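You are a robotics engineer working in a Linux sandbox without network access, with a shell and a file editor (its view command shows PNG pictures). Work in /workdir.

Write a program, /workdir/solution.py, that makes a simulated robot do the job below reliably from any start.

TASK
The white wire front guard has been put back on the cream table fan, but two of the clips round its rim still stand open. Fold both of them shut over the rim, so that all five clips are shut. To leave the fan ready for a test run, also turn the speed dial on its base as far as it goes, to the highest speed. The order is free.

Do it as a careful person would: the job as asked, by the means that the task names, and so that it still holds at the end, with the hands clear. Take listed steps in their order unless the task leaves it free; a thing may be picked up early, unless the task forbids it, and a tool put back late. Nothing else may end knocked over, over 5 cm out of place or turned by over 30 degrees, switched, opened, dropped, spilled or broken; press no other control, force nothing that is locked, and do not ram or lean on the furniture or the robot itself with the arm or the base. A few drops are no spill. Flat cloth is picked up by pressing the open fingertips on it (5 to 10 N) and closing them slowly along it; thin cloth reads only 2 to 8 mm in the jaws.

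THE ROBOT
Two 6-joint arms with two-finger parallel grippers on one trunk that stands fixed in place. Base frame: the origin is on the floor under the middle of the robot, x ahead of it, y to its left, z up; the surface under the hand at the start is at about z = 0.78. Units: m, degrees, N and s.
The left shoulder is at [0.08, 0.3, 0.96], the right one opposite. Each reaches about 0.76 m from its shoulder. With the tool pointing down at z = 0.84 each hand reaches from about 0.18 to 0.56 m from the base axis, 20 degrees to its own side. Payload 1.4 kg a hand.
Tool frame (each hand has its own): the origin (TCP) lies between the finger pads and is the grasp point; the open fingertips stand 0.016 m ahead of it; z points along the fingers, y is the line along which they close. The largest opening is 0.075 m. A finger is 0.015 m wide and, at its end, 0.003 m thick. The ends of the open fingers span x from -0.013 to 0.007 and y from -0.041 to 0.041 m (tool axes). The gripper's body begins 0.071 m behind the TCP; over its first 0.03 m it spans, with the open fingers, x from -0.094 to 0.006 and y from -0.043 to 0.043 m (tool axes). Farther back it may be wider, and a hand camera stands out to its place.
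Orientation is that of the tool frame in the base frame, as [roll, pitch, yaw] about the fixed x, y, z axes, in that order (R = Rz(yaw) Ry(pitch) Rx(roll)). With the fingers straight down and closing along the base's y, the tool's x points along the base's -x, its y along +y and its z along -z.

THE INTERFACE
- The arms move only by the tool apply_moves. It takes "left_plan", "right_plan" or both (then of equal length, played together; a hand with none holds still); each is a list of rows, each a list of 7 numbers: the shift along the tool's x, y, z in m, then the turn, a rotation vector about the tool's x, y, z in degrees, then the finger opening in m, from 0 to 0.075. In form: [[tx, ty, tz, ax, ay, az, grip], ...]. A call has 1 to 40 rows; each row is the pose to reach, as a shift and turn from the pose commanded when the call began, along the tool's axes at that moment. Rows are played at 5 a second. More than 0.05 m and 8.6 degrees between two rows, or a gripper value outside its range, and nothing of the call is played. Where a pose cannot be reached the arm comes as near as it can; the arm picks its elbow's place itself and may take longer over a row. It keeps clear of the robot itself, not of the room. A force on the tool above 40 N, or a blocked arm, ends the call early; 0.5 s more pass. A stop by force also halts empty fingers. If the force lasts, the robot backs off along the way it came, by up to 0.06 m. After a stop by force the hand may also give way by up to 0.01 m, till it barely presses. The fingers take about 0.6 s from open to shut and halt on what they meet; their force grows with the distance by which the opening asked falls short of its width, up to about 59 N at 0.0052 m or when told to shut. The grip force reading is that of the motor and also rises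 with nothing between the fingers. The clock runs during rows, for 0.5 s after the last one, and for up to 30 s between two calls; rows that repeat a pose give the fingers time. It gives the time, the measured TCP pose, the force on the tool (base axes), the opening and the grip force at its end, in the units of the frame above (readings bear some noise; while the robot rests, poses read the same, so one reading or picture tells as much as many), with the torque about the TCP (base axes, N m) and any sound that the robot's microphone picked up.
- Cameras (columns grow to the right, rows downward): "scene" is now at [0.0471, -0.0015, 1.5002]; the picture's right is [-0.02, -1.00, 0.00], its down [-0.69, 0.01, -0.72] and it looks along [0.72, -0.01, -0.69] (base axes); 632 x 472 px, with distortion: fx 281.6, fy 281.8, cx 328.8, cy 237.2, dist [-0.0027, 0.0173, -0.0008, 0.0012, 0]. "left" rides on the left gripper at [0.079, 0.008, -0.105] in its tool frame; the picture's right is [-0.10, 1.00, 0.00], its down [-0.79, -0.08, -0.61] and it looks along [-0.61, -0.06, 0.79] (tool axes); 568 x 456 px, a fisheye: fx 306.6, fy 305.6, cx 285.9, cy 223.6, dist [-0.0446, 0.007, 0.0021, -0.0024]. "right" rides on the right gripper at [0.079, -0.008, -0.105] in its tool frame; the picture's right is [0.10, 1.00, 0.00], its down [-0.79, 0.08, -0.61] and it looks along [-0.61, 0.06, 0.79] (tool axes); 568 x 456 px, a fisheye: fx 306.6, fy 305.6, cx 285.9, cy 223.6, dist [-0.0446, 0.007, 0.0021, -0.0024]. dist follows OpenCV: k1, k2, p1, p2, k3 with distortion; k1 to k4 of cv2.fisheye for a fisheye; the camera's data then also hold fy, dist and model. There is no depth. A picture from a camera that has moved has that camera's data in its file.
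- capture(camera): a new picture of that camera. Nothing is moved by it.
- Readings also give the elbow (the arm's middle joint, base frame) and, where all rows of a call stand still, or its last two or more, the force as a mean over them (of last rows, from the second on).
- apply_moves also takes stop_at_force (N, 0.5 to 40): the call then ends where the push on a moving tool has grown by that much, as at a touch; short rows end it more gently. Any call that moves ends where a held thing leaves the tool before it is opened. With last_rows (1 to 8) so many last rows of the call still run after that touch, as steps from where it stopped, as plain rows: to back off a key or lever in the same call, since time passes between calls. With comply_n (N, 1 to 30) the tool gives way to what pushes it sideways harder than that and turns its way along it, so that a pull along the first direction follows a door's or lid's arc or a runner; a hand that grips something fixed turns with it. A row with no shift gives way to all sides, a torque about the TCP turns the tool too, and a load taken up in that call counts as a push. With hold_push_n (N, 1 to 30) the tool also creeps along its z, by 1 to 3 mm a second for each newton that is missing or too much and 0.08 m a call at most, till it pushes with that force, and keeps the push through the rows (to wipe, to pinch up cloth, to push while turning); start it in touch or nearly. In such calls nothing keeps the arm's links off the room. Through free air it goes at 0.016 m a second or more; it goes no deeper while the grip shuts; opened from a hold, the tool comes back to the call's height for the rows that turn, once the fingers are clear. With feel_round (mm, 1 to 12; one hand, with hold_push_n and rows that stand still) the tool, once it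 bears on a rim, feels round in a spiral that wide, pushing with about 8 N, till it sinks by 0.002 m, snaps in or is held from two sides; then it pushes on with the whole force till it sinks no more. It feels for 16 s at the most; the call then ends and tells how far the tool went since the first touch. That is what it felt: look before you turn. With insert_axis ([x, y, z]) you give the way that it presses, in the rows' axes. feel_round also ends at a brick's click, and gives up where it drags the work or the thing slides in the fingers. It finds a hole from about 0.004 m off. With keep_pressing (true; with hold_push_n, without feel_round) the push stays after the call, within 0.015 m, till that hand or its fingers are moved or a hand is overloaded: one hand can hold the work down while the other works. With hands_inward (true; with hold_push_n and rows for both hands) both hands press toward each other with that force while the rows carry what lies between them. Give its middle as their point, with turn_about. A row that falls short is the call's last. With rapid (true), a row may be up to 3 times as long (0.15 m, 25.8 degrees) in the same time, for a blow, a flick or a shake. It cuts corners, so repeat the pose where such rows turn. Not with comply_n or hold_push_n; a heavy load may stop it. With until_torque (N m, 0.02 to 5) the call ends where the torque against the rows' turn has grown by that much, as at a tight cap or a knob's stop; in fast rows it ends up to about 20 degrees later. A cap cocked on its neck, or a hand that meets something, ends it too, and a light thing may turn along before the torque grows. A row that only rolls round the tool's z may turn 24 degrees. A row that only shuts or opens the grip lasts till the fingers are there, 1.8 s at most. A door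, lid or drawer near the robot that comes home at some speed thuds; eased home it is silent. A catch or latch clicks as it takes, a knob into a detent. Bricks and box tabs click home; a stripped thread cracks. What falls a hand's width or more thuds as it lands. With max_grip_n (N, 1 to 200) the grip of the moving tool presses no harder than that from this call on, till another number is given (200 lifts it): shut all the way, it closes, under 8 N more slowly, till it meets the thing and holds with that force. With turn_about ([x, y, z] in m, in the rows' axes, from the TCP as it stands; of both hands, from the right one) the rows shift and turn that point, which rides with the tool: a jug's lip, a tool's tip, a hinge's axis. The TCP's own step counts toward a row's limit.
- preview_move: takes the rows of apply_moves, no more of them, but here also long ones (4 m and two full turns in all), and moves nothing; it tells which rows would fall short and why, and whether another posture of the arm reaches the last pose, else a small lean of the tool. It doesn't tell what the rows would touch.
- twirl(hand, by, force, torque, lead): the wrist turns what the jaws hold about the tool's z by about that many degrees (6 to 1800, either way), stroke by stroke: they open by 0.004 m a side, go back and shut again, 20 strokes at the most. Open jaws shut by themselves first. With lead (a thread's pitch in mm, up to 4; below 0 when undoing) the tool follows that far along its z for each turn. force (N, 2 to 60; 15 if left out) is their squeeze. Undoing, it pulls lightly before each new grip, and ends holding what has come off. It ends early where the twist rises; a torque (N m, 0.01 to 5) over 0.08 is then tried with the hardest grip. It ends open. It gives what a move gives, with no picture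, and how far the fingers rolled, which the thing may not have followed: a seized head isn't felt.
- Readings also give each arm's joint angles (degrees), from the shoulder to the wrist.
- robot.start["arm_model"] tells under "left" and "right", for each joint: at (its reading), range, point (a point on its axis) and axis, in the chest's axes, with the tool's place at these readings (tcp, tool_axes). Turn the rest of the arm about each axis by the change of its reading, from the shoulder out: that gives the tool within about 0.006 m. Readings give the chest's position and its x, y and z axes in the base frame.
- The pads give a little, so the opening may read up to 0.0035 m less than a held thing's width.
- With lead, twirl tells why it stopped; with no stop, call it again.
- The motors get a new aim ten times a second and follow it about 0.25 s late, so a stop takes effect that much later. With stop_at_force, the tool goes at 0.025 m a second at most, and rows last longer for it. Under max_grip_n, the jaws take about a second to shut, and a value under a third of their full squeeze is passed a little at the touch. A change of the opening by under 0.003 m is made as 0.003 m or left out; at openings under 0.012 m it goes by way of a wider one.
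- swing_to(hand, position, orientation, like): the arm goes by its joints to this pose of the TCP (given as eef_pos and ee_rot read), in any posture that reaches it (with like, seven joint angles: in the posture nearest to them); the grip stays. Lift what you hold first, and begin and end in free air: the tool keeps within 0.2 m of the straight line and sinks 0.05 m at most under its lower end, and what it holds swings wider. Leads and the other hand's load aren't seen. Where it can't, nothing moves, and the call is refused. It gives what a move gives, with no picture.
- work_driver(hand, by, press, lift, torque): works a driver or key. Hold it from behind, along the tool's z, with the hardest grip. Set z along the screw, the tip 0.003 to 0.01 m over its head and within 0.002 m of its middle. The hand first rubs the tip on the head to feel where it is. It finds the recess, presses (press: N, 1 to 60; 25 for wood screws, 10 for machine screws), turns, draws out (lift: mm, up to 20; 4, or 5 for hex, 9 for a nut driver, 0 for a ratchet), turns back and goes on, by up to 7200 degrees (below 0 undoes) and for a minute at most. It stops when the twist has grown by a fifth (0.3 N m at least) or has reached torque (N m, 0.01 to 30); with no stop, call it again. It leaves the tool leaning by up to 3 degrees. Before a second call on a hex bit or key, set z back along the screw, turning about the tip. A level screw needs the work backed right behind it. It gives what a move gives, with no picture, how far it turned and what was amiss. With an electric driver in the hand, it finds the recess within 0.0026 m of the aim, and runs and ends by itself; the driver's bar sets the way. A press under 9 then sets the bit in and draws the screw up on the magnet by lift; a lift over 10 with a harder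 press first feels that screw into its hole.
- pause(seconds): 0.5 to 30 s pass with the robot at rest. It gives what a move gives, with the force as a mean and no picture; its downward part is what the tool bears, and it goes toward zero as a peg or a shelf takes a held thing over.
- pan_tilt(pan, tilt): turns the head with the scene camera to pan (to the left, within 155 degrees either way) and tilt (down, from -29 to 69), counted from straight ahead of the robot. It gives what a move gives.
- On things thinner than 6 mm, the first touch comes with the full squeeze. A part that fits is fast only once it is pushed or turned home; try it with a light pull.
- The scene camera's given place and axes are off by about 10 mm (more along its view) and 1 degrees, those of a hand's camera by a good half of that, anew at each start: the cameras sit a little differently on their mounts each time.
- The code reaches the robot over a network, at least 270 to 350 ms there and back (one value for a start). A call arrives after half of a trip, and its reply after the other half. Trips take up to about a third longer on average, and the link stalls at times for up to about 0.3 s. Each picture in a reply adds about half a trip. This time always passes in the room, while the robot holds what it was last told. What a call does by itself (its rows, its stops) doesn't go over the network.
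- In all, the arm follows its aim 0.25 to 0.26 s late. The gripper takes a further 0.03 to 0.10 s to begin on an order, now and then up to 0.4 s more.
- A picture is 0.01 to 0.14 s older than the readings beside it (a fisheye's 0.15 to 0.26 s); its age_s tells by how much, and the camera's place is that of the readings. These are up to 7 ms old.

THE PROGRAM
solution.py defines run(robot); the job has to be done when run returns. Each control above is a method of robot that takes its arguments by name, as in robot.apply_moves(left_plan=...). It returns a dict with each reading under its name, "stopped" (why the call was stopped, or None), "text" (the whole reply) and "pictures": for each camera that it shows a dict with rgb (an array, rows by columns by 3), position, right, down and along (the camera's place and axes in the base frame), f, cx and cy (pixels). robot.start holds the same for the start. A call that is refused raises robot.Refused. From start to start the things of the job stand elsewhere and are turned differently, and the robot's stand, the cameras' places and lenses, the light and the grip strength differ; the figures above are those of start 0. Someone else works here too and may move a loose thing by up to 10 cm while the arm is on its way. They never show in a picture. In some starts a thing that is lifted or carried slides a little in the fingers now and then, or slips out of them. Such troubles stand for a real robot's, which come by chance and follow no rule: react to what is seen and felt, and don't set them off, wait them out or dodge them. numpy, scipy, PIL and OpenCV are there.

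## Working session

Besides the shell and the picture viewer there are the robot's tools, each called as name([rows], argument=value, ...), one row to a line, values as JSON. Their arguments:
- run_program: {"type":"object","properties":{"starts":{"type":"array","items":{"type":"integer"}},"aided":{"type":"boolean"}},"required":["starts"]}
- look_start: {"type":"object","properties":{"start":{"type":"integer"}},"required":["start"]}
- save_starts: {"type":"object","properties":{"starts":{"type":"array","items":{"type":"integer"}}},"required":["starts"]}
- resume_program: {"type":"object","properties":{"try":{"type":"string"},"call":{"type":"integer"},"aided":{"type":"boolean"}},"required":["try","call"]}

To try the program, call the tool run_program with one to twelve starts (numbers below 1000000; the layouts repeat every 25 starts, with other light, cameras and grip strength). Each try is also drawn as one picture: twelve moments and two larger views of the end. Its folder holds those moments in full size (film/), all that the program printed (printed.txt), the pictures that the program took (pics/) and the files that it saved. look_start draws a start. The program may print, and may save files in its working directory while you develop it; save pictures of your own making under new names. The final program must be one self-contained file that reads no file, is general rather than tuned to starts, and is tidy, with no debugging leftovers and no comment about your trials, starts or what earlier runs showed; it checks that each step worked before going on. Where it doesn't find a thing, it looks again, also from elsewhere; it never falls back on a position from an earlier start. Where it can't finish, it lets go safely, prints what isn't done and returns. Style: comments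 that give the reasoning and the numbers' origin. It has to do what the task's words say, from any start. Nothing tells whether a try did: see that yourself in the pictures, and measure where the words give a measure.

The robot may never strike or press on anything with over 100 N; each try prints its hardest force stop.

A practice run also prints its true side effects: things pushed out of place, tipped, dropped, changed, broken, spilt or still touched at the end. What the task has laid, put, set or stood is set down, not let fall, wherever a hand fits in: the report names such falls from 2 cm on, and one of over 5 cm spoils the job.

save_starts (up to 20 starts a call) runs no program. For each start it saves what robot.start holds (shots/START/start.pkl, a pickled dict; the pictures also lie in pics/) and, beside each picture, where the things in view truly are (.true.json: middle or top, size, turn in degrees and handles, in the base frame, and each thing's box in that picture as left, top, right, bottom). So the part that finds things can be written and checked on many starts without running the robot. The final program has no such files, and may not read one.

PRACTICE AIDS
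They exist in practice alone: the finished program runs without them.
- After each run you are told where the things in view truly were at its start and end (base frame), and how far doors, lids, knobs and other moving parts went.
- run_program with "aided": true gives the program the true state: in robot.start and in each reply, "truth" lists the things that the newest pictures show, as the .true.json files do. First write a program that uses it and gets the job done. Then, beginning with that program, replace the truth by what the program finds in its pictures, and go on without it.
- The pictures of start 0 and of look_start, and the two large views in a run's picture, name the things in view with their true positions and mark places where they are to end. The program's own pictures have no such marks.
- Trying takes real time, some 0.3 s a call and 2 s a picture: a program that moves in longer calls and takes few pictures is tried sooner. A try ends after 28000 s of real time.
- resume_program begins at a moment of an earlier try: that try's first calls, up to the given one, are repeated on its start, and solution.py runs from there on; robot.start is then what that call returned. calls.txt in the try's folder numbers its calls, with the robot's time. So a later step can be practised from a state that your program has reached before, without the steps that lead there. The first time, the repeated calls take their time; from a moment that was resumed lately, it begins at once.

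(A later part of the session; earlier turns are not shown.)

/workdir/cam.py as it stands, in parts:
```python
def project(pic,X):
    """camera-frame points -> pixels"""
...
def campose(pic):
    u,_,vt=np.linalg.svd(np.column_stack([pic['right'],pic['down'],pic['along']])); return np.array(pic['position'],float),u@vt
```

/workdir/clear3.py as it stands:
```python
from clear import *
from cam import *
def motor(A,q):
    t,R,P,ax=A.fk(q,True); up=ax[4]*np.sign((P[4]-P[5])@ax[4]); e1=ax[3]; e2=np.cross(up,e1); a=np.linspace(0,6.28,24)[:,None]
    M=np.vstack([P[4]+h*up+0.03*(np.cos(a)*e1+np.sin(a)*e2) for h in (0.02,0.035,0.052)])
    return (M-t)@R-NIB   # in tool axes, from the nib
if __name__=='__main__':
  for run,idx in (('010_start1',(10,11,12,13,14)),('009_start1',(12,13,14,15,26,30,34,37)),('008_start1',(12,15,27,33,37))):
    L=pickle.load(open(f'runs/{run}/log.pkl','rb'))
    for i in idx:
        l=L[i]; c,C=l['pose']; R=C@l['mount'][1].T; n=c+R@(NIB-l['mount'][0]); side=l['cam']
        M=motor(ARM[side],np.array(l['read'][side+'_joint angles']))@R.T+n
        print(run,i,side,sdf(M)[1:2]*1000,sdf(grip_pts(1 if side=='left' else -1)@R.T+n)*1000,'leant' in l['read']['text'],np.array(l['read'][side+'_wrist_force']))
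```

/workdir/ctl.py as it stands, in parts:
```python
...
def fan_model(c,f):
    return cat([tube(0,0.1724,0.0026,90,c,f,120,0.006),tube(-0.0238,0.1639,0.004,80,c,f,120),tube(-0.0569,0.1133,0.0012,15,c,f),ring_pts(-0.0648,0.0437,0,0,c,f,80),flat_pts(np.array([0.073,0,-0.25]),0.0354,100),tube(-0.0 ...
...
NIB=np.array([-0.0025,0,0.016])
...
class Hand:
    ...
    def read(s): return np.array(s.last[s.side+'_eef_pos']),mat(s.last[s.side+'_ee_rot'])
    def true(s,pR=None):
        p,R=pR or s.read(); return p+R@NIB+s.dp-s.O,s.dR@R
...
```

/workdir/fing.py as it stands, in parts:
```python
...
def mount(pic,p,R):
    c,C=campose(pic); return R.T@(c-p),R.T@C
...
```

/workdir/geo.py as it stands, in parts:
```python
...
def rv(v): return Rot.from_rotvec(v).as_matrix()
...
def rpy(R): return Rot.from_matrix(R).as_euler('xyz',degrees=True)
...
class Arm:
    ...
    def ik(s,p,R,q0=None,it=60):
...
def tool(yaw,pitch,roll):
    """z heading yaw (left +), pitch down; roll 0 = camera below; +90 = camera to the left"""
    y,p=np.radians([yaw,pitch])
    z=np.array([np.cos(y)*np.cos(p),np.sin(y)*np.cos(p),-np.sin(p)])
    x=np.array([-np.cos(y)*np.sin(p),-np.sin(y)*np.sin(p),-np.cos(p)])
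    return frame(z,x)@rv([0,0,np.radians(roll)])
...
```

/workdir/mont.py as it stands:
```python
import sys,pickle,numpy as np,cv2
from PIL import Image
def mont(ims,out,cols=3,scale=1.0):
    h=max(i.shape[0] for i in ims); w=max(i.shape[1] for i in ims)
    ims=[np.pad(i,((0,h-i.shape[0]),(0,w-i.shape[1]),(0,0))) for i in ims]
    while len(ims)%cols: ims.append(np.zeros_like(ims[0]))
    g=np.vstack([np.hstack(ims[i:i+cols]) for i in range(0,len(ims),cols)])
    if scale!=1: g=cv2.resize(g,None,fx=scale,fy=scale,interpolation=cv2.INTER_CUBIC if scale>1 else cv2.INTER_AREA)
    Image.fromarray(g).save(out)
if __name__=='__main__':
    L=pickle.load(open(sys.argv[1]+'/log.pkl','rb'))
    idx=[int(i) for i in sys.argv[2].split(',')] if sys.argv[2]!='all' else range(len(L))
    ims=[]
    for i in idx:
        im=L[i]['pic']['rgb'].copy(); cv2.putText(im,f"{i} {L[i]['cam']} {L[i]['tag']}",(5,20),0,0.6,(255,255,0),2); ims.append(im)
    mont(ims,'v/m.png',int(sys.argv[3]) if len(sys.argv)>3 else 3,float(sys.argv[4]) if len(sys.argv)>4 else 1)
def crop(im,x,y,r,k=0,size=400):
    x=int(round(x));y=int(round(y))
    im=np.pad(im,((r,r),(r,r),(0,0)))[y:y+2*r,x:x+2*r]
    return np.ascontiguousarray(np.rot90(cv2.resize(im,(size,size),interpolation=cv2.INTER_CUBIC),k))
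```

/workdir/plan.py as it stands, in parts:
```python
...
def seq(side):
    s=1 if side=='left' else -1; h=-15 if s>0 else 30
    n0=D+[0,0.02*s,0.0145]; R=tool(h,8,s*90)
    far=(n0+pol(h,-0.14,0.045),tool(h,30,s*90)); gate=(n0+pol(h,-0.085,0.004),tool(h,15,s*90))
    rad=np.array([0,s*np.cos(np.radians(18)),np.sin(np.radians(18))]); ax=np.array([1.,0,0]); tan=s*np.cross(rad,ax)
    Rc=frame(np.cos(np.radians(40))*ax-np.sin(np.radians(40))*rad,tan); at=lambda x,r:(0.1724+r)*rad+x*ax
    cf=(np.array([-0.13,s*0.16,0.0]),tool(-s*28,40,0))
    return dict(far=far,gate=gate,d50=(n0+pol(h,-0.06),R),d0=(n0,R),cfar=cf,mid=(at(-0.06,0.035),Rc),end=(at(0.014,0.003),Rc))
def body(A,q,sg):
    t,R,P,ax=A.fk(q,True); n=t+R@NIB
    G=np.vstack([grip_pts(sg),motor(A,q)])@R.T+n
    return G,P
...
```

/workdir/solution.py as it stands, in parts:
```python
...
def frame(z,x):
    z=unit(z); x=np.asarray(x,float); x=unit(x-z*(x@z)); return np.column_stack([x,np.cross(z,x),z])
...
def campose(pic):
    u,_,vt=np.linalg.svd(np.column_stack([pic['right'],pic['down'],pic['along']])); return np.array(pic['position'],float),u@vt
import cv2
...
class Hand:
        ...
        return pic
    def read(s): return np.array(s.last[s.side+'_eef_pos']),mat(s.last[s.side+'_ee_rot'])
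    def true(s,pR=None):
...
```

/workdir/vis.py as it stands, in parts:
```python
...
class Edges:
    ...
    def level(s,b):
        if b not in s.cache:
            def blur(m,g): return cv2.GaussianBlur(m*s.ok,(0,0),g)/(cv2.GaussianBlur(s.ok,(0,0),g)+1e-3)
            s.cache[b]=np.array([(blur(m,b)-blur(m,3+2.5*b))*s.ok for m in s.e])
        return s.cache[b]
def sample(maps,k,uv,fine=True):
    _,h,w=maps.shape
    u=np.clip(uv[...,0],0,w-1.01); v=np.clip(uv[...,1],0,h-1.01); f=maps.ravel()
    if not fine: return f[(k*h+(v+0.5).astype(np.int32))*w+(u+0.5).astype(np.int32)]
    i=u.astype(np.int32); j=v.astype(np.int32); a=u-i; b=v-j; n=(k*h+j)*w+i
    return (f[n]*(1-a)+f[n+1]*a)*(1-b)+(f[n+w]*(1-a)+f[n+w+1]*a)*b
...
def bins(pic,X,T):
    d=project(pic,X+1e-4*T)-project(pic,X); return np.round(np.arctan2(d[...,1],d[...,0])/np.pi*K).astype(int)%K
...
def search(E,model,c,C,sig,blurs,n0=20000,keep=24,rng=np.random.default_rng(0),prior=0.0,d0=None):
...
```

```bash
cd /workdir && cat > scn.py <<'EOF'
exec(open('vis.py').read()); exec(open('ctl.py').read())
import json,glob,time
from mont import *
def find(pic):
    c,C=campose(pic); E=Edges(pic); out=[]
    def score(G,yaw,b):
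        Q=rv([0,0,yaw]); O=np.r_[G.mean(0),1.07]; P,T,W=fan_model(Q.T@(c-O),pic['f']); g=W>0.05; P,T,W=P[g]@Q.T,T[g]@Q.T,W[g]
        k=bins(pic,(P+O-c)@C,T@C)
        uv=project(pic,(P+np.c_[G,np.full(len(G),1.07)][:,None]-c)@C)
        return sample(E.level(b),k,uv,b<2)@W/W.sum()
    G=np.mgrid[0.40:0.86:0.008,-0.4:0.4:0.008].reshape(2,-1).T
    s=score(G,0,2); g=G[s.argmax()]; s2=s[np.linalg.norm(G-g,axis=1)>0.05].max()
    G=g+np.mgrid[-0.02:0.021:0.002,-0.02:0.021:0.002].reshape(2,-1).T
    best=max((float((t:=score(G,y,1.2)).max()),y,tuple(G[t.argmax()])) for y in np.radians(np.arange(-30,31,2.5)))
    O=np.r_[best[2],1.07]; Q=rv([0,0,best[1]])
    cc,CC,sc,q=search(E,fan_model,Q.T@(c-O),Q.T@C,np.r_[[0.01]*3,[0.015]*3],(2,1.2,0.7),n0=3000,prior=0.5)
    Qf=C@CC.T; Of=c-Qf@cc
    return O,np.degrees(best[1]),s.max(),s2,best[0],Of,rpy(Qf),q,(cc,CC)
ims=[]
for s in range(15):
    d=pickle.load(open(f'shots/{s}/start.pkl','rb')); pic=d['pictures']['scene']
    T={}
    for f in glob.glob(f'shots/{s}/pics/*.true.json'):
        for t in json.load(open(f))['things']: T[t['name']]=t
    O0=np.array(T['table fan front guard']['centre'])+[0.031,0,0]; t0=time.time()
    O,y,a,b,f,Of,e,q,(cc,CC)=find(pic)
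    print(s,((O-O0)*1000).round(),round(y,1),'coarse %.3f %.3f fine %.3f'%(a,b,f),((Of-O0)*1000).round(),e.round(1),round(q,2),round(time.time()-t0,1))
EOF
python3 scn.py
```

```text
0 [  4. -12.   0.] -2.5 coarse 0.130 0.036 fine 0.149 [  7. -11.  -2.] [-0.4 -0.6 -1.6] 0.15 2.0
1 [10.  2.  0.] 0.0 coarse 0.143 0.041 fine 0.164 [6. 2. 2.] [-0.1 -0.4  0.1] 0.15 1.7
2 [ 18. -10.   0.] 0.0 coarse 0.136 0.040 fine 0.149 [11. -9.  6.] [ 0.  -0.8 -0.2] 0.15 1.7
3 [8. 4. 0.] 0.0 coarse 0.134 0.045 fine 0.152 [6. 4. 2.] [ 0.7 -0.  -0.2] 0.14 1.9
4 [-4. 12.  0.] 0.0 coarse 0.136 0.043 fine 0.163 [-6. 12.  3.] [ 0.4 -0.1  0.3] 0.15 2.0
5 [-20.  -8.   0.] 0.0 coarse 0.121 0.042 fine 0.122 [ -4. -13. -12.] [-0.6  0.5 -0.7] 0.14 1.9
6 [-16. -14.   0.] 0.0 coarse 0.127 0.043 fine 0.143 [ -7. -14.  -8.] [ 0.1  0.4 -0.5] 0.14 1.9
7 [-16.   2.   0.] 0.0 coarse 0.100 0.045 fine 0.098 [  6.  -0. -20.] [ 0.5  0.2 -0.4] 0.14 1.8
8 [14. 10.  0.] 2.5 coarse 0.080 0.046 fine 0.080 [-15.   8.  27.] [ 1.2 -0.4  0.1] 0.13 1.9
9 [4. 2. 0.] 0.0 coarse 0.147 0.043 fine 0.171 [ 5.  2. -2.] [ 0.  -0.1  0.2] 0.16 1.9
10 [-18.  -2.   0.] -2.5 coarse 0.136 0.051 fine 0.137 [ -4.  -3. -12.] [ 0.4  0.7 -2.1] 0.13 1.7
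11 [12. 10.  0.] 2.5 coarse 0.128 0.053 fine 0.144 [8. 8. 5.] [1.4 0.4 0.1] 0.14 1.8
12 [ 18. -14.   0.] -2.5 coarse 0.122 0.037 fine 0.143 [  4. -13.  11.] [-0.8 -0.8 -1.3] 0.15 1.9
13 [-4.  4.  0.] 0.0 coarse 0.123 0.046 fine 0.148 [ 1.  2. -4.] [ 0.6 -0.3 -0.5] 0.14 1.9
14 [14. -4.  0.] 0.0 coarse 0.133 0.040 fine 0.136 [23. -4. -8.] [ 0.  -0.4  0. ] 0.13 2.0
```

```bash
cd /workdir && cat > plan2.py <<'EOF'
exec(open('plan.py').read().split("for side in")[0])
for side in ('left','right'):
  A=ARM[side]; sg=1 if side=='left' else -1
  for rn,ra in (((0.34,0.24,0.95),(15,55)),((0.32,0.2,0.93),(25,55)),((0.33,0.2,0.93),(25,45)),((0.31,0.17,0.92),(30,50))):
    res={}
    for O in ([0.52,0.0],[0.542,0.05],[0.542,-0.05],[0.642,0.05],[0.642,-0.05]):
        O=np.r_[O,1.07]; Q={'home':A.at}; S=seq(side); S['rdy']=(np.array(rn)*[1,sg,1]-O,tool(-sg*ra[0],ra[1],0))
        for k,(n,R) in S.items():
            q,e=A.ik(O+n-R@NIB,R,it=200); Q[k]=q
        for a,b in (('home','rdy'),('rdy','far'),('rdy','cfar')):
            c=np.min([sdf(body(A,Q[a]+(Q[b]-Q[a])*t,sg)[0]-O) for t in np.linspace(0,1,15)],0)*1000
            res[a+'>'+b]=np.minimum(res.get(a+'>'+b,999),c[[0,1,3]])
    print(side,rn,ra,Q['rdy'].round(),{k:v.round().tolist() for k,v in res.items()})
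EOF
python3 plan2.py
```

```text
left (0.34, 0.24, 0.95) (15, 55) [ 11. -22.   0. 130.  36.  88.  -3.] {'home>rdy': [185.0, 38.0, 89.0], 'rdy>far': [104.0, 30.0, 97.0], 'rdy>cfar': [272.0, 77.0, 166.0]}
left (0.32, 0.2, 0.93) (25, 55) [ 20. -23.   0. 136.  32.  87.  -4.] {'home>rdy': [185.0, 29.0, 89.0], 'rdy>far': [104.0, 42.0, 97.0], 'rdy>cfar': [263.0, 77.0, 146.0]}
left (0.33, 0.2, 0.93) (25, 45) [ 18. -30.   0. 145.  20.  85.  -5.] {'home>rdy': [185.0, 33.0, 89.0], 'rdy>far': [104.0, 40.0, 97.0], 'rdy>cfar': [259.0, 77.0, 145.0]}
left (0.31, 0.17, 0.92) (30, 50) [ 26. -26.   0. 142.  24.  88.  -3.] {'home>rdy': [185.0, 23.0, 89.0], 'rdy>far': [104.0, 42.0, 97.0], 'rdy>cfar': [259.0, 77.0, 135.0]}
right (0.34, 0.24, 0.95) (15, 55) [ 11. -22.   0. 130.  36.  88.  -3.] {'home>rdy': [186.0, 40.0, 88.0], 'rdy>far': [92.0, 40.0, 97.0], 'rdy>cfar': [272.0, 77.0, 166.0]}
right (0.32, 0.2, 0.93) (25, 55) [ 20. -23.   0. 136.  32.  87.  -4.] {'home>rdy': [186.0, 31.0, 88.0], 'rdy>far': [92.0, 42.0, 97.0], 'rdy>cfar': [263.0, 77.0, 146.0]}
right (0.33, 0.2, 0.93) (25, 45) [ 18. -30.   0. 145.  20.  85.  -5.] {'home>rdy': [186.0, 35.0, 88.0], 'rdy>far': [92.0, 42.0, 97.0], 'rdy>cfar': [259.0, 77.0, 145.0]}
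right (0.31, 0.17, 0.92) (30, 50) [ 26. -26.   0. 142.  24.  88.  -3.] {'home>rdy': [186.0, 25.0, 88.0], 'rdy>far': [92.0, 42.0, 97.0], 'rdy>cfar': [259.0, 77.0, 135.0]}
```

```bash
cd /workdir && cat > main.py <<'EOF'
"""Turn the table fan's dial to its top speed and fold its two open guard clips shut.

The head camera finds the fan roughly. From then on each hand measures its own
place against the fan, by matching the fan's rings to the edges in its camera's
picture. All the work is done with shut fingertips: the guard hangs too low
over the dial for the gripper to grasp it.

Fan frame: origin in the middle of the guard's rim, x backward along the rotor's
axis, y to the robot's left, z up. Lengths are in m and angles in degrees.
The fan's and the fingers' dimensions were measured from camera pictures.
"""
import cv2
import numpy as np
from scipy.spatial.transform import Rotation

MM = 0.001
X, Y, Z = np.eye(3)

HUB_HEIGHT = 0.78 + 0.29        # the table's top, and the rotor's axis over it
RIM_RADIUS = 0.1724
CLIP_ELEVATION = 18             # five clips 72 degrees apart, one of them on top
DIAL = np.array([0.073, 0, -0.25])    # the dial's axis, on top of the base
RIB_END, RIB_SIDE = 18 * MM, 4 * MM   # half length and half width of its rib
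RIB_FOOT, RIB_TOP = 7 * MM, 18 * MM
POINTER = (60, 20, -20, -60)    # the pointer's heading at speeds 0 to 3
TOP_SPEED = len(POINTER) - 1

OPEN, SHUT = 0.075, 0.0
NIB = np.array([-2.5, 0, 16]) * MM    # middle of the shut fingertips' end, tool frame
TRIES = 4


class Trouble(Exception):
    """A step can't go on as it was planned."""


# ---------------------------------------------------------------- geometry

def unit(v):
    return v / np.linalg.norm(v, axis=-1, keepdims=True)


def turn(axis, angle):
    return Rotation.from_rotvec(axis * angle, degrees=True).as_matrix()


def turn_between(start, end):
    """The rotation vector from one orientation to another, in the first one's axes."""
    return Rotation.from_matrix(start.T @ end).as_rotvec(degrees=True)


def toward(heading):
    return turn(Z, heading) @ X


def tool_axes(heading, pitch, roll):
    """Fingers along heading and pitch (down); the camera below at roll 0, left at 90."""
    return turn(Z, heading) @ turn(Y, 90 + pitch) @ turn(Z, roll)


def camera_pose(picture):
    u, _, vt = np.linalg.svd(np.column_stack([picture[k] for k in ("right", "down", "along")]))
    return np.array(picture["position"], float), u @ vt


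def project(picture, pose, points):
    """The pixels of points seen from a camera pose, by OpenCV's two lens models."""
    x, y, z = np.moveaxis((points - pose[0]) @ pose[1], -1, 0)
    k = picture["dist"]
    if picture["model"] == "fisheye":
        r = np.hypot(x, y) + 1e-12
        t = np.arctan2(r, z)
        scale = t * np.polyval([k[3], k[2], k[1], k[0], 1], t * t) / r
        u, v = x * scale, y * scale
    else:
        x, y = x / np.maximum(z, MM), y / np.maximum(z, MM)
        r2 = x * x + y * y
        scale = np.polyval([k[4], k[1], k[0], 1], r2)
        u = x * scale + 2 * k[2] * x * y + k[3] * (r2 + 2 * x * x)
        v = y * scale + 2 * k[3] * x * y + k[2] * (r2 + 2 * y * y)
    return np.stack([picture["cx"] + picture["f"] * u, picture["cy"] + picture["fy"] * v], -1)


# ---------------------------------------------------------------- outlines
# An outline is (points, tangents, weights): where edges should show, which way
# they run and how much each counts.

def joined(outlines):
    return [np.concatenate(part) for part in zip(*outlines)]


def line(start, end, count):
    along = (np.arange(count)[:, None] + 0.5) / count
    return start + (end - start) * along, np.tile(unit(end - start), (count, 1)), np.ones(count)


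def circle(centre, radius, first, second, count):
    angle = np.linspace(0, 2 * np.pi, count, endpoint=False)[:, None]
    outward = np.cos(angle) * first + np.sin(angle) * second
    return centre + radius * outward, np.cos(angle) * second - np.sin(angle) * first, np.ones(count)


def wire_ring(eye, focal, x, radius, half_width, lean, count, depth=0.0):
    """Both silhouettes of a ring of the guard; lean is the dome's slope there."""
    points, tangents, _ = circle(x * X, radius, Y, Z, count)
    sight = unit(points - eye)
    normal = np.sin(np.radians(lean)) * (points - x * X) / radius - np.cos(np.radians(lean)) * X
    # The ribs hide the ring where the dome faces away from the eye.
    weights = np.clip(0.6 - 3 * (normal * sight).sum(1), 0, 1)
    # Blur keeps a thin wire's two edges at least 1.2 pixels from its middle.
    pixel = np.linalg.norm(points - eye, axis=1, keepdims=True) / focal
    across = unit(np.cross(tangents, sight)) * np.maximum(half_width, 1.2 * pixel)
    return joined([(points + side + depth * X * (side[:, :1] > 0), tangents, weights)
                   for side in (across, -across)])


def fan_outline(eye, focal):
    return joined([
        wire_ring(eye, focal, 0.0, RIM_RADIUS, 2.6 * MM, 90, 120, depth=6 * MM),  # both rims
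        wire_ring(eye, focal, -0.0238, 0.1639, 4.0 * MM, 80, 120),    # broad band
        wire_ring(eye, focal, -0.0319, 0.1594, 1.1 * MM, 60, 80),     # thin ring before it
        wire_ring(eye, focal, -0.0569, 0.1133, 1.2 * MM, 15, 120),    # middle ring
        circle(-0.0648 * X, 0.0437, Y, Z, 80),                        # blue badge
        circle(DIAL, 0.0354, X, Y, 100),                              # the dial's blue label
    ])


def fingers_outline(eye, focal):
    """The open fingers as their own camera sees them, in the tool frame."""
    corners = np.array([[-34.5, 37.7, -20], [-9, 37.7, 16], [4, 37.7, 16],
                        [4, 40.3, 16], [5, 44.6, -12.3], [6, 48.7, -25]]) * MM
    return joined([line(a * [1, side, 1], b * [1, side, 1], count) for side in (1, -1)
                   for a, b, count in zip(corners, corners[1:], (25, 10, 6, 25, 15))])


# ---------------------------------------------------------------- pictures

class View:
    """A picture's edges, sorted by their direction, to match outlines against."""

    DIRECTIONS = 16
    LENS_CIRCLE = 295     # pixels; a hand camera's picture is black beyond it
    SHUT_FINGERS = np.array([(270, 175), (298, 175), (372, 290), (372, 335), (440, 335),
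                             (440, 460), (135, 460), (135, 315), (185, 315), (190, 280)])

    def __init__(self, picture, hide_fingers=False):
        self.picture = picture
        self.lab = cv2.cvtColor(picture["rgb"].astype(np.float32) / 255, cv2.COLOR_RGB2Lab)
        self.usable = np.zeros(self.lab.shape[:2], np.float32)
        self.usable[2:-2, 2:-2] = 1
        if picture["model"] == "fisheye":
            row, column = np.indices(self.usable.shape)
            self.usable[np.hypot(column - picture["cx"], row - picture["cy"]) > self.LENS_CIRCLE] = 0
        if hide_fingers:
            cv2.fillPoly(self.usable, [self.SHUT_FINGERS], 0)
        slope = np.array([self._slope(np.pi * k / self.DIRECTIONS) for k in range(self.DIRECTIONS)])
        # Corners and grain answer in the crossing direction too; true edges don't.
        slope = np.maximum(slope - 0.5 * np.roll(slope, self.DIRECTIONS // 2, 0), 0)
        # Saturating at a few Lab units a pixel makes the match independent of the light.
        self._edges = slope / (slope + 3)
        self._blurred = {}

    def _slope(self, angle):
        y, x = np.mgrid[-7:8, -7:8]
        along, across = x * np.cos(angle) + y * np.sin(angle), y * np.cos(angle) - x * np.sin(angle)
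        kernel = across * np.exp(-0.5 * ((across / 0.9) ** 2 + (along / 2.5) ** 2))
        kernel = (kernel / (kernel * across).sum()).astype(np.float32)
        return np.linalg.norm(cv2.filter2D(self.lab, -1, kernel), axis=2)

    def edges(self, blur):
        """Edge strength above that of the surroundings, so that clutter scores zero."""
        def smooth(width):
            share = cv2.GaussianBlur(self.usable, (0, 0), width) + 1e-3
            return np.array([cv2.GaussianBlur(e * self.usable, (0, 0), width) for e in self._edges]) / share

        if blur not in self._blurred:
            self._blurred[blur] = (smooth(blur) - smooth(3 + 2.5 * blur)) * self.usable
        return self._blurred[blur]

    def directions(self, pose, points, tangents):
        step = project(self.picture, pose, points + 1e-4 * tangents) - project(self.picture, pose, points)
        angle = np.arctan2(step[:, 1], step[:, 0])
        return np.round(angle / np.pi * self.DIRECTIONS).astype(int) % self.DIRECTIONS


def sample(maps, layer, pixels):
    """Bilinear values of maps[layer] at the pixels; the border stands for all beyond it."""
    _, height, width = maps.shape
    u, v = np.clip(pixels[..., 0], 0, width - 1.01), np.clip(pixels[..., 1], 0, height - 1.01)
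    column, row = u.astype(np.int32), v.astype(np.int32)
    u, v, flat = u - column, v - row, maps.ravel()
    at = (layer * height + row) * width + column
    return ((flat[at] * (1 - u) + flat[at + 1] * u) * (1 - v)
            + (flat[at + width] * (1 - u) + flat[at + width + 1] * u) * v)


def align(view, outline, pose, shift, swivel, blurs, guesses=0, prior=0.0):
    """The camera pose that lays an outline on the picture's edges, and the match's quality.

    shift and swivel are the given pose's standard errors. The best of many random
    guesses are improved by random steps, on ever sharper edges. The quality is the
    mean edge strength along the outline: about 0.15 when right, 0.05 by chance.
    """
    def changed(change):
        return pose[0] + shift * change[:3], turn(change[3:], swivel) @ pose[1]

    picture, rng = view.picture, np.random.default_rng(0)
    points, tangents, weights = outline(pose[0], picture["f"])
    pixels = project(picture, pose, points)
    half = np.array(view.usable.shape[::-1]) / 2
    seen = (weights > 0.05) & ((points - pose[0]) @ pose[1][:, 2] > 0) & (abs(pixels - half) < half + 30).all(1)
    points, pixels, weights = points[seen], pixels[seen].astype(np.float32), weights[seen]
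    layer = view.directions(pose, points, tangents[seen])
    # The pixels are taken as linear in the change, which makes a guess cheap to try.
    slopes = np.array([(project(picture, changed(0.01 * e), points) - pixels) / 0.01 for e in np.eye(6)])
    angle = layer * np.pi / view.DIRECTIONS
    across = slopes[..., 1] * np.cos(angle) - slopes[..., 0] * np.sin(angle)
    sensitivity = (across * weights) @ across.T / weights.sum()
    slopes = slopes.reshape(6, -1).astype(np.float32)

    def moved(changes):
        return pixels + (changes.astype(np.float32) @ slopes).reshape(len(changes), -1, 2)

    def score(changes, blur):
        sums = [sample(view.edges(blur), layer, moved(part)) @ weights
                for part in np.array_split(changes, 1 + len(changes) // 500)]
        return np.concatenate(sums) * np.sqrt(blur) - 0.5 * prior * (changes ** 2).sum(1)

    best = np.zeros((1, 6))
    if guesses:
        best = rng.normal(size=(guesses, 6))
        best = best[np.argsort(-score(best, blurs[0]))[:24]]
    for blur in blurs:
        scores, rows = score(best, blur), np.arange(len(best))
        for stride in blur * np.array([0.5, 0.5, 0.35, 0.35, 0.25, 0.15, 0.1]):
            # Steps are scaled to move the outline by about `stride` pixels across itself.
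            spread = np.linalg.cholesky(np.linalg.inv(sensitivity / stride ** 2 + np.eye(6) / 0.3 ** 2))
            steps = best[:, None] + rng.normal(size=(len(best), max(40, 300 // len(best)), 6)) @ spread.T
            tried = score(steps.reshape(-1, 6), blur).reshape(len(best), -1)
            better = tried.max(1) > scores
            best[better] = steps[rows, tried.argmax(1)][better]
            scores = np.maximum(scores, tried.max(1))
        best = best[np.argsort(-scores)[:max(1, len(best) // 2)]]
    final = moved(best[:1])[0]
    visible = sample(view.usable[None], 0, final) @ weights
    return changed(best[0]), sample(view.edges(blurs[-1]), layer, final) @ weights / max(visible, 1)


def fan_in_scene(picture):
    """The fan's origin and axes in the base frame, or None if it doesn't stand out."""
    view = View(picture)
    pose = camera_pose(picture)

    def scores(origins, yaw, blur):
        axes, middle = turn(Z, yaw), origins.mean(0)
        points, tangents, weights = fan_outline(axes.T @ (pose[0] - middle), picture["f"])
        points = points @ axes.T
        layer = view.directions(pose, points + middle, tangents @ axes.T)
        pixels = project(picture, pose, points + origins[:, None])
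        return sample(view.edges(blur), layer, pixels) @ weights / weights.sum()

    def grid(middle, half_x, half_y, step):
        return middle + np.mgrid[-half_x:half_x:step, -half_y:half_y:step, 0:1].reshape(3, -1).T

    # All of the table that the arms reach, in steps of about 4 pixels.
    origins = grid(np.array([0.63, 0, HUB_HEIGHT]), 0.23, 0.35, 8 * MM)
    coarse = np.max([scores(origins, yaw, 2) for yaw in (-15, 0, 15)], axis=0)
    peak = origins[coarse.argmax()]
    if coarse.max() < 1.4 * coarse[np.linalg.norm(origins - peak, axis=1) > 0.05].max():
        return None
    origins, yaws = grid(peak, 0.02, 0.02, 2 * MM), np.arange(-25, 26, 2.5)
    fine = np.array([scores(origins, yaw, 1.2) for yaw in yaws])
    yaw, origin = np.unravel_index(fine.argmax(), fine.shape)
    return origins[origin], turn(Z, yaws[yaw])


def find_fan(robot):
    """Look for the fan with the head as it stands, then with it turned other ways."""
    for head in (None, (0, 35), (20, 35), (-20, 35)):
        if head:
            robot.pan_tilt(pan=head[0], tilt=head[1])
            robot.pause(seconds=0.5)
        fan = fan_in_scene(robot.capture(camera="scene")["pictures"]["scene"])
        if fan:
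            return fan
    raise Trouble("the head camera doesn't show the fan")


def dial_speed(view, pose):
    raise NotImplementedError


def clip_is_shut(view, pose, sign):
    raise NotImplementedError


# ---------------------------------------------------------------- hands

class Hand:
    """One hand, steered by the place of its shut fingertips (the nib) in the fan frame."""

    def __init__(self, robot, side):
        self.robot, self.side = robot, side
        self.sign = 1 if side == "left" else -1
        self.grip = OPEN
        self.reply = robot.pause(seconds=0.5)
        self.aim = self._pose()             # the pose last commanded, base frame
        self.trim = np.zeros(3)             # added to each aim, against the joints' friction
        self.clicked = False
        self._calibrate()

    def _pose(self):
        axes = Rotation.from_euler("xyz", self.reply[self.side + "_ee_rot"], degrees=True).as_matrix()
        return np.array(self.reply[self.side + "_eef_pos"]), axes

    def _picture(self):
        return self.robot.capture(camera=self.side)["pictures"][self.side]

    def _calibrate(self):
        """Find where the camera truly sits on the gripper, from its view of the open fingers."""
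        picture = self._picture()
        (eye, eye_axes), (tcp, axes) = camera_pose(picture), self._pose()
        self.given_mount = axes.T @ (eye - tcp), axes.T @ eye_axes
        self.mount, self.mount_quality = align(View(picture), fingers_outline, self.given_mount,
                                               5 * MM, 0.35, (3, 2, 1.2, 0.7), 5000, 0.3)

    def expect_fan(self, origin, axes):
        """Start from the head camera's rough fix; each look then corrects it."""
        self.fan_axes, self.offset, self.twist = axes, -axes.T @ origin, axes.T

    def to_fan(self, point):
        return self.fan_axes.T @ point + self.offset

    def nib(self):
        tcp, axes = self._pose()
        return self.to_fan(tcp + axes @ NIB)

    def _to_base(self, nib, axes):
        axes = self.twist.T @ axes
        return self.fan_axes @ (nib - self.offset) - axes @ NIB, axes

    def look(self, rough=False):
        """Measure the hand's place against the fan; gives the view and the camera's pose."""
        view = View(self._picture(), hide_fingers=True)
        eye, eye_axes = camera_pose(view.picture)
        read_axes = eye_axes @ self.given_mount[1].T
        read_nib = self.to_fan(eye + read_axes @ (NIB - self.given_mount[0]))
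        axes = self.twist @ read_axes
        pose = read_nib + axes @ (self.mount[0] - NIB), axes @ self.mount[1]
        if rough:
            # The head camera is good to about 15 mm, the hand's readings to 6 degrees.
            pose, _ = align(view, fan_outline, pose, 12 * MM, 3, (3, 2, 1.2), 30000, 0.5)
            pose, quality = align(view, fan_outline, pose, 4 * MM, 0.9, (1.2, 0.7))
        else:
            pose, quality = align(view, fan_outline, pose, 2 * MM, 0.6, (2, 1.2, 0.7), 2000, 1)
        self.quality = quality
        if quality < 0.07:
            raise Trouble(f"the {self.side} camera doesn't show the fan where it was")
        axes = pose[1] @ self.mount[1].T
        self.offset = self.offset + pose[0] + axes @ (NIB - self.mount[0]) - read_nib
        self.twist = axes @ read_axes.T
        return view, pose

    def _swing(self, tcp, axes):
        orientation = Rotation.from_matrix(axes).as_euler("xyz", degrees=True)
        self.reply = self.robot.swing_to(hand=self.side, position=tcp.tolist(), orientation=orientation.tolist())
        self.aim, self.trim = (tcp, axes), np.zeros(3)

    def _play(self, tcp, axes, step):
        start, start_axes = self.aim
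        shift, rotation = start_axes.T @ (tcp - start), turn_between(start_axes, axes)
        count = 1 + int(max(np.linalg.norm(shift) / step, np.linalg.norm(rotation) / 7))
        rows = [[*(shift * i / count), *(rotation * i / count), self.grip] for i in range(1, count + 1)]
        # The arm follows 0.25 s late: one more row lets it come to rest for readings and pictures.
        self.reply = self.robot.apply_moves(**{self.side + "_plan": np.array(rows + rows[-1:]).tolist()})
        self.clicked |= "click" in self.reply["text"]
        self.aim = tcp, axes
        if self.reply["stopped"]:
            self.aim, self.trim = self._pose(), np.zeros(3)
            raise Trouble(f"the {self.side} hand was stopped: {self.reply['stopped']}")

    def shut(self):
        self.grip = SHUT
        self._play(*self.aim, step=0.03)

    def rest(self):
        """Draw back to the hand's own side, from where a swing to any view clears the guard."""
        self._swing(np.array([0.33, 0.26 * self.sign, 0.96]), tool_axes(-10 * self.sign, 55, 0))

    def swing(self, nib, axes):
        self._swing(*self._to_base(nib, axes))
        self.move(nib, axes)    # a swing can end 12 mm short

    def move(self, nib, axes, step=0.02):
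        self._play(*self._to_base(nib + self.trim, axes), step)

    def steer(self, nib, axes, free=np.eye(3), step=0.01):
        """Move, and trim away what the nib then misses along the free directions."""
        self.move(nib, axes, step)
        miss = free @ (nib - self.nib())
        self.trim = np.clip(self.trim + 0.6 * miss, -0.02, 0.02)

    def reverse(self):
        """Friction holds the nib high while the arm reaches out, and as low when it draws in."""
        self.trim[2] += max(-2 * self.trim[2], 10 * MM)


# ---------------------------------------------------------------- the dial

class DialWork:
    """A hand's poses for the dial, in mm ahead, left and up from the dial's axis.

    The fingers lie nearly level with the camera outward: only so do the gripper's
    body (86 mm thick) and the wrist's motor fit between the base and the guard,
    with 3 mm or more to spare at these headings.
    """

    HEIGHT = 14.5     # the 5 mm thick nib overlaps the rib and clears the disc under it

    def __init__(self, hand):
        self.hand = hand
        self.heading = -15 if hand.sign > 0 else 30
        self.axes = turn(Z, self.heading)
        self.level = self.pitched(8)
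        self.far = self.at(-150, 15 * hand.sign, 60), self.pitched(30)

    def pitched(self, pitch):
        return tool_axes(self.heading, pitch, 90 * self.hand.sign)

    def at(self, ahead, left, up=HEIGHT):
        return DIAL + self.axes @ [ahead, left, up] * MM

    def where(self):
        return self.axes.T @ (self.hand.nib() - DIAL) / MM

    def enter(self, ahead, left):
        """Go in under the guard one way only, so that the friction's trim settles."""
        self.hand.move(self.at(-100, left, 19), self.pitched(15))
        self.hand.look()
        self.hand.trim[2] = -3 * MM
        for back in (60, 40, 22, 10):
            self.hand.steer(self.at(ahead - back, left), self.level)
            self.hand.look()
        self.hand.steer(self.at(ahead, left), self.level)

    def leave(self):
        ahead, left, _ = self.where()
        self.hand.reverse()
        for back in (12, 30, 55):
            self.hand.steer(self.at(ahead - back, left), self.level, np.outer(Z, Z))
        self.hand.move(self.at(-100, left, 19), self.pitched(15))
        self.hand.trim[:] = 0
        self.hand.move(*self.far)

    def poke(self, ahead, left, goal):
        """Push straight on an end of the rib, along the arc given by ahead and left."""
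        self.enter(ahead[0], left[0])
        for aim in np.arange(ahead[0] + 2.5, goal + 12, 2.5):
            self.hand.steer(self.at(aim, np.interp(aim, ahead, left)), self.level, np.outer(Z, Z))
            reached = self.where()[0]
            if reached > goal or aim - reached > 10:
                break

    def sweep(self):
        """Sweep the rib's near end to the left with the fingers' side."""
        self.enter(-14, -15)
        shoulder = self.hand.to_fan(np.array([0.06, 0.3 * self.hand.sign, 0]))
        arm = self.at(-14, -15) - shoulder
        for way in np.arange(5, 80, 5) * MM:
            swing = turn(Z, np.degrees(way / np.hypot(*arm[:2])))
            self.hand.steer(shoulder + swing @ arm, swing @ self.level, np.outer(Z, Z))
            if self.where()[1] > 2:
                break

    def step_up(self, speed):
        if speed == 0:
            self.poke((-8, 7), (19.5, 18.5), 6.5)
        elif speed == 1:
            self.sweep()
        else:
            self.poke((-23, -15, -10, -4), (10, 11, 15, 17.5), -5)


def turn_dial(hand, until):
    work = DialWork(hand)
    hand.swing(*work.far)
    hand.look(rough=True)
    hand.move(*work.far)
    speed = dial_speed(*hand.look(rough=True))
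    for _ in range(TRIES):
        if speed >= until:
            break
        try:
            work.step_up(speed)
        finally:
            work.leave()
        speed = dial_speed(*hand.look(rough=True))
    return speed


# ---------------------------------------------------------------- the clips

def shut_clip(hand):
    outward = turn(X, hand.sign * CLIP_ELEVATION) @ Y * hand.sign
    down = hand.sign * np.cross(outward, X)
    fingers = np.cos(np.radians(40)) * X - np.sin(np.radians(40)) * outward
    axes = np.column_stack([down, np.cross(fingers, down), fingers])

    def at(back, out):
        return back * MM * X + (RIM_RADIUS + out * MM) * outward

    far = np.array([-0.13, 0.16 * hand.sign, 0]), tool_axes(-28 * hand.sign, 40, 0)
    hand.swing(*far)
    hand.look(rough=True)
    hand.move(at(-75, 40), axes)
    hand.look(rough=True)
    for attempt in range(TRIES):
        hand.steer(at(-55, 30), axes)
        if clip_is_shut(*hand.look(), hand.sign):
            break
        for point in ((-42, 16), (-32, 10)):
            hand.steer(at(*point), axes)
            hand.look()
        hand.steer(at(-22, 9), axes)
        hand.clicked = False
        for point in ((-15, 9), (-9, 9), (-4, 10), (1, 10), (6, 10), (9, 9), (12, 6), (14, 3), (16, 0), (18, -3), (20, -6)):
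            hand.steer(at(*point), axes, np.outer(down, down))
            if hand.clicked:
                break
        hand.trim[:] = 0
        hand.move(at(0, 30), axes)
        hand.move(at(-75, 40), axes)
        hand.look(rough=True)
    hand.trim[:] = 0
    hand.move(*far)


def run(robot):
    left, right = Hand(robot, "left"), Hand(robot, "right")
    fan = find_fan(robot)
    for hand in (left, right):
        hand.expect_fan(*fan)
        hand.shut()
        hand.rest()
    turn_dial(left, 1)
    left.rest()
    turn_dial(right, 3)
    right.rest()
    for hand in (right, left):
        shut_clip(hand)
        hand.rest()
EOF
cat > dev.py <<'EOF'

# ======== development hooks ========
import pickle,sys
np.set_printoptions(precision=1,suppress=True,linewidth=200)
LOG=[]; TRUTH={}; OUT=[]
USE_TRUTH=True
def say(*a): OUT.append(' '.join(str(x) for x in a))
def _state():
    o=[]
    for n,k in (('second table fan guard clip','L'),('fifth table fan guard clip','R'),('table fan speed dial','D'),('table fan motor','M')):
        if n in TRUTH: o.append(f"{k}={TRUTH[n]['now']:.0f}" if k!='M' else f"M={TRUTH[n]['now']:.1f}")
    if 'table fan front guard' in TRUTH: o.append(str(TRUTH['table fan front guard']['centre'][:2]))
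    return ' '.join(o)
def _picture(self):
    r=self.robot.capture(camera=self.side)
    for t in r.get('truth',[]): TRUTH[t['name']]=t
    pic=r['pictures'][self.side]
    LOG.append(dict(cam=self.side,pic=pic,tag=sys._getframe(3).f_code.co_name,truth=dict(TRUTH),read={k:v for k,v in self.reply.items() if k!='pictures'},mount=getattr(self,'mount',None)))
    return pic
Hand._picture=_picture
_look=Hand.look
def look(self,rough=False):
    o=self.offset.copy(); tw=self.twist.copy()
    try: v,pose=_look(self,rough)
    except Trouble: say('look',len(LOG)-1,'FAILED',round(self.quality,3)); raise
    LOG[-1].update(pose=pose,rough=rough,q=self.quality,chg=self.offset-o)
    say('look',len(LOG)-1,LOG[-1]['tag'],'R' if rough else '','chg',(self.offset-o)*1000,round(np.linalg.norm(turn_between(tw,self.twist)),1),'q',round(self.quality,2),_state())
    return v,pose
Hand.look=look
_cal=Hand._calibrate
def cal(self): _cal(self); say('mount',(self.mount[0]-self.given_mount[0])*1000,round(self.mount_quality,2))
Hand._calibrate=cal
_steer=Hand.steer
def steer(self,nib,axes,*a,**k):
    _steer(self,nib,axes,*a,**k); n=self.nib(); F=np.array(self.reply[self.side+'_wrist_force'])
    if nib[2]<-0.15: B=turn(Z,-15 if self.sign>0 else 30).T; o=DIAL
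    else:
        out=turn(X,self.sign*18)@Y*self.sign; B=np.array([X,out,-self.sign*np.cross(out,X)]); o=RIM_RADIUS*out
    extra=[x for x in self.reply['text'].split('\n') if not x.startswith(('left','right','clock','chest','head '))]
    say('   want',B@(nib-o)*1000,'at',B@(n-o)*1000,'trim',B@self.trim*1000,'F',B@F,*extra)
    if any('click' not in x for x in extra): print(*extra)
Hand.steer=steer
_ds,_cs=dial_speed,clip_is_shut
def dial_speed(view,pose):
    LOG[-1]['ask']='dial'
    s=round(TRUTH['table fan speed dial']['now']/40) if USE_TRUTH else _ds(view,pose)
    say('SPEED',s); print('speed',s,end='; '); return s
def clip_is_shut(view,pose,sign):
    LOG[-1]['ask']='clip'
    s=TRUTH[('second' if sign>0 else 'fifth')+' table fan guard clip']['now']<2 if USE_TRUTH else _cs(view,pose,sign)
    say('SHUT',s); print('shut',s,end='; '); return s
_run=run
def run(robot):
    try: _run(robot)
    finally:
        pickle.dump(LOG,open('log.pkl','wb')); open('trace.txt','w').write('\n'.join(OUT)+'\n')
EOF
cat main.py dev.py > solution.py
python3 - <<'EOF'
import numpy as np,pickle,time
import main,kin
print(np.abs(main.tool_axes(-15,8,90)-kin.tool(-15,8,90)).max())
d=pickle.load(open('shots/8/start.pkl','rb')); t=time.time(); print(main.fan_in_scene(d['pictures']['scene']),time.time()-t)
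L=pickle.load(open('runs/012_start1/log.pkl','rb'))
for i in (1,7,18):
    l=L[i]; t=time.time(); v=main.View(l['pic'],True); p=(l['pose'][0]+[0.01,-0.015,0.01],main.turn(main.Y,3)@l['pose'][1])
    p,q=main.align(v,main.fan_outline,p,0.012,3,(3,2,1.2),30000,0.5); p,q=main.align(v,main.fan_outline,p,0.004,0.9,(1.2,0.7)); print((p[0]-l['pose'][0])*1000,q,time.time()-t)
EOF
```

```text
3.3306690738754696e-16
(array([0.606, 0.01 , 1.07 ]), array([[ 0.99904822, -0.04361939,  0.        ],
       [ 0.04361939,  0.99904822,  0.        ],
       [ 0.        ,  0.        ,  1.        ]])) 2.5274150371551514
[0.26220671 0.03664058 0.17827233] 0.21533656314703684 0.9740860462188721
[2.72018056 0.05806164 1.07222925] 0.24343401583091573 0.7341699600219727
[-0.00468732  0.28228053  0.02713325] 0.19656056547056433 1.0192673206329346
```

run_program(starts=[0,10], aided=true)

```text
start 0: the program ran to its end; ended at 299 s after 209 calls; force stops 0; side effects: none; picture: runs/013_start0/film.png
truly, at the start (base frame, m): second table fan guard clip middle [0.536, 0.169, 1.125], turned to 100.0 degrees (shut 0.0, open 100.0); fifth table fan guard clip middle [0.536, -0.169, 1.125], turned to 100.0 degrees (shut 0.0, open 100.0); table fan speed dial middle [0.615, 0.0, 0.825], turned to 0.0 degrees (shut 0.0, open 120.0); second pedestal fan guard clip middle [0.567, 0.357, 0.84], turned to 100.0 degrees (shut 0.0, open 100.0); third table fan guard clip middle [0.549, 0.104, 0.927], turned to 0.0 degrees (shut 0.0, open 100.0); fourth table fan guard clip middle [0.549, -0.104, 0.927], turned to 0.0 degrees (shut 0.0, open 100.0); soap paste tin middle [0.665, -0.32, 0.79], turned 0.0 degrees; table fan front guard middle [0.511, 0.0, 1.07], turned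 -90.0 degrees; spares drawer middle [0.494, 0.037, 0.647], slid to 0.0 (shut 0.0, open 0.36); table fan rotor nut middle [0.531, 0.0, 1.07], turned -90.0 degrees; table fan guard screw middle [0.616, 0.0, 1.014], turned -90.0 degrees; table fan rotor middle [0.571, -0.015, 1.059], turned -90.0 degrees; third pedestal fan guard clip middle [0.607, 0.637, 0.84], turned to 100.0 degrees (shut 0.0, open 100.0); table fan rear guard middle [0.581, 0.0, 1.07], turned -90.0 degrees; pedestal fan rotor middle [0.773, 0.495, 0.812], turned -174.0 degrees; pedestal fan front guard middle [0.78, 0.47, 0.815], turned 10.0 degrees
truly, at the end (base frame, m): second table fan guard clip middle [0.547, 0.166, 1.124], turned to -0.0 degrees (shut 0.0, open 100.0); fifth table fan guard clip middle [0.55, -0.17, 1.124], turned to -0.0 degrees (shut 0.0, open 100.0); table fan speed dial middle [0.615, 0.0, 0.825], turned to 120.0 degrees (shut 0.0, open 120.0); fourth table fan guard clip middle [0.55, -0.105, 0.927], turned to 0.0 degrees (shut 0.0, open 100.0); third table fan guard clip middle [0.548, 0.102, 0.927], turned to 0.0 degrees (shut 0.0, open 100.0); second pedestal fan guard clip middle [0.567, 0.357, 0.84], turned to 100.0 degrees (shut 0.0, open 100.0); table fan front guard middle [0.511, -0.002, 1.07], turned -89.0 degrees; table fan rotor nut middle [0.531, -0.002, 1.07], turned -89.0 degrees; table fan rotor middle [0.572, -0.017, 1.059], turned -89.0 degrees; table fan rear guard middle [0.581, -0.001, 1.07], turned -89.0 degrees; soap paste tin middle [0.665, -0.32, 0.79], turned 0.0 degrees; table fan guard screw middle [0.616, -0.001, 1.014], turned -89.0 degrees; spares drawer middle [0.494, 0.037, 0.647], slid to 0.0 (shut 0.0, open 0.36); table fan guard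 screw middle [0.616, -0.001, 1.126], turned -89.0 degrees; first table fan guard clip middle [0.549, -0.002, 1.247], turned to -0.0 degrees (shut 0.0, open 100.0); table fan motor middle [0.683, 0.0, 1.063], turned to 0.6 degrees (shut 0.0, open 42.0)
truly, parts that move: second table fan guard clip turns from 0 (shut) to 100 (open) degrees: 100 at the start, -0 to 100 on the way, -0 at the end; fifth table fan guard clip turns from 0 (shut) to 100 (open) degrees: 100 at the start, -0 to 100 on the way, -0 at the end; table fan speed dial turns from 0 (shut) to 120 (open) degrees: 0 at the start, 0 to 120 on the way, 120 at the end; second pedestal fan guard clip turns from 0 (shut) to 100 (open) degrees: 100 at the start, 100 to 100 on the way, 100 at the end; third table fan guard clip turns from 0 (shut) to 100 (open) degrees: 0 at the start, 0 to 0 on the way, 0 at the end; fourth table fan guard clip turns from 0 (shut) to 100 (open) degrees: 0 at the start, 0 to 0 on the way, 0 at the end; spares drawer slides from 0 (shut) to 360 (open) mm: 0 at the start, 0 to 0 on the way, 0 at the end; third pedestal fan guard clip turns from 0 (shut) to 100 (open) degrees: 100 at the start, 100 to 100 on the way, 100 at the end
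speed 0; speed 1; speed 1; speed 1; speed 1; speed 2; speed 3; shut False; shut True; shut False; shut True;

start 10: the program ran to its end; ended at 215 s after 151 calls; force stops 0; side effects: none; picture: runs/013_start10/film.png
truly, at the start (base frame, m): second table fan guard clip middle [0.636, 0.219, 1.125], turned to 100.0 degrees (shut 0.0, open 100.0); fifth table fan guard clip middle [0.636, -0.119, 1.125], turned to 100.0 degrees (shut 0.0, open 100.0); table fan speed dial middle [0.715, 0.05, 0.825], turned to 0.0 degrees (shut 0.0, open 120.0); soap paste tin middle [0.668, -0.27, 0.79], turned 0.0 degrees; second pedestal fan guard clip middle [0.667, 0.407, 0.84], turned to 100.0 degrees (shut 0.0, open 100.0); third table fan guard clip middle [0.649, 0.154, 0.927], turned to 0.0 degrees (shut 0.0, open 100.0); fourth table fan guard clip middle [0.649, -0.054, 0.927], turned to 0.0 degrees (shut 0.0, open 100.0); table fan front guard middle [0.611, 0.05, 1.07], turned -90.0 degrees; spares drawer middle [0.594, 0.087, 0.647], slid to 0.0 (shut 0.0, open 0.36); table fan rotor nut middle [0.631, 0.05, 1.07], turned -90.0 degrees; table fan guard screw middle [0.716, 0.106, 1.07], turned -90.0 degrees; table fan rotor middle [0.671, 0.035, 1.059], turned -90.0 degrees; table fan guard screw middle [0.716, 0.05, 1.014], turned -90.0 degrees; table fan rear guard middle [0.681, 0.05, 1.07], turned -90.0 degrees
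truly, at the end (base frame, m): second table fan guard clip middle [0.649, 0.218, 1.124], turned to -0.0 degrees (shut 0.0, open 100.0); fifth table fan guard clip middle [0.649, -0.118, 1.124], turned to -0.0 degrees (shut 0.0, open 100.0); table fan speed dial middle [0.715, 0.05, 0.825], turned to 120.0 degrees (shut 0.0, open 120.0); third table fan guard clip middle [0.649, 0.154, 0.927], turned to 0.0 degrees (shut 0.0, open 100.0); table fan front guard middle [0.611, 0.05, 1.07], turned -90.0 degrees; fourth table fan guard clip middle [0.649, -0.054, 0.927], turned to 0.0 degrees (shut 0.0, open 100.0); soap paste tin middle [0.668, -0.27, 0.79], turned 0.0 degrees; second pedestal fan guard clip middle [0.667, 0.407, 0.84], turned to 100.0 degrees (shut 0.0, open 100.0); table fan rotor nut middle [0.631, 0.05, 1.07], turned -90.0 degrees; table fan rotor middle [0.671, 0.034, 1.059], turned -90.0 degrees; table fan rear guard middle [0.681, 0.05, 1.07], turned -90.0 degrees; spares drawer middle [0.594, 0.087, 0.647], slid to 0.0 (shut 0.0, open 0.36); table fan guard screw middle [0.716, 0.05, 1.014], turned -90.0 degrees
truly, parts that move: second table fan guard clip turns from 0 (shut) to 100 (open) degrees: 100 at the start, -0 to 100 on the way, -0 at the end; fifth table fan guard clip turns from 0 (shut) to 100 (open) degrees: 100 at the start, -0 to 100 on the way, -0 at the end; table fan speed dial turns from 0 (shut) to 120 (open) degrees: 0 at the start, 0 to 120 on the way, 120 at the end; second pedestal fan guard clip turns from 0 (shut) to 100 (open) degrees: 100 at the start, 100 to 100 on the way, 100 at the end; third table fan guard clip turns from 0 (shut) to 100 (open) degrees: 0 at the start, 0 to 0 on the way, 0 at the end; fourth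 table fan guard clip turns from 0 (shut) to 100 (open) degrees: 0 at the start, 0 to 0 on the way, 0 at the end; spares drawer slides from 0 (shut) to 360 (open) mm: 0 at the start, 0 to 0 on the way, 0 at the end; table fan motor turns from 0 (shut) to 42 (open) degrees: 0 at the start, 0 to 0.2 on the way, 0 at the end
speed 0; speed 1; speed 1; speed 2; speed 3; shut False; shut True; shut False; shut True;
```

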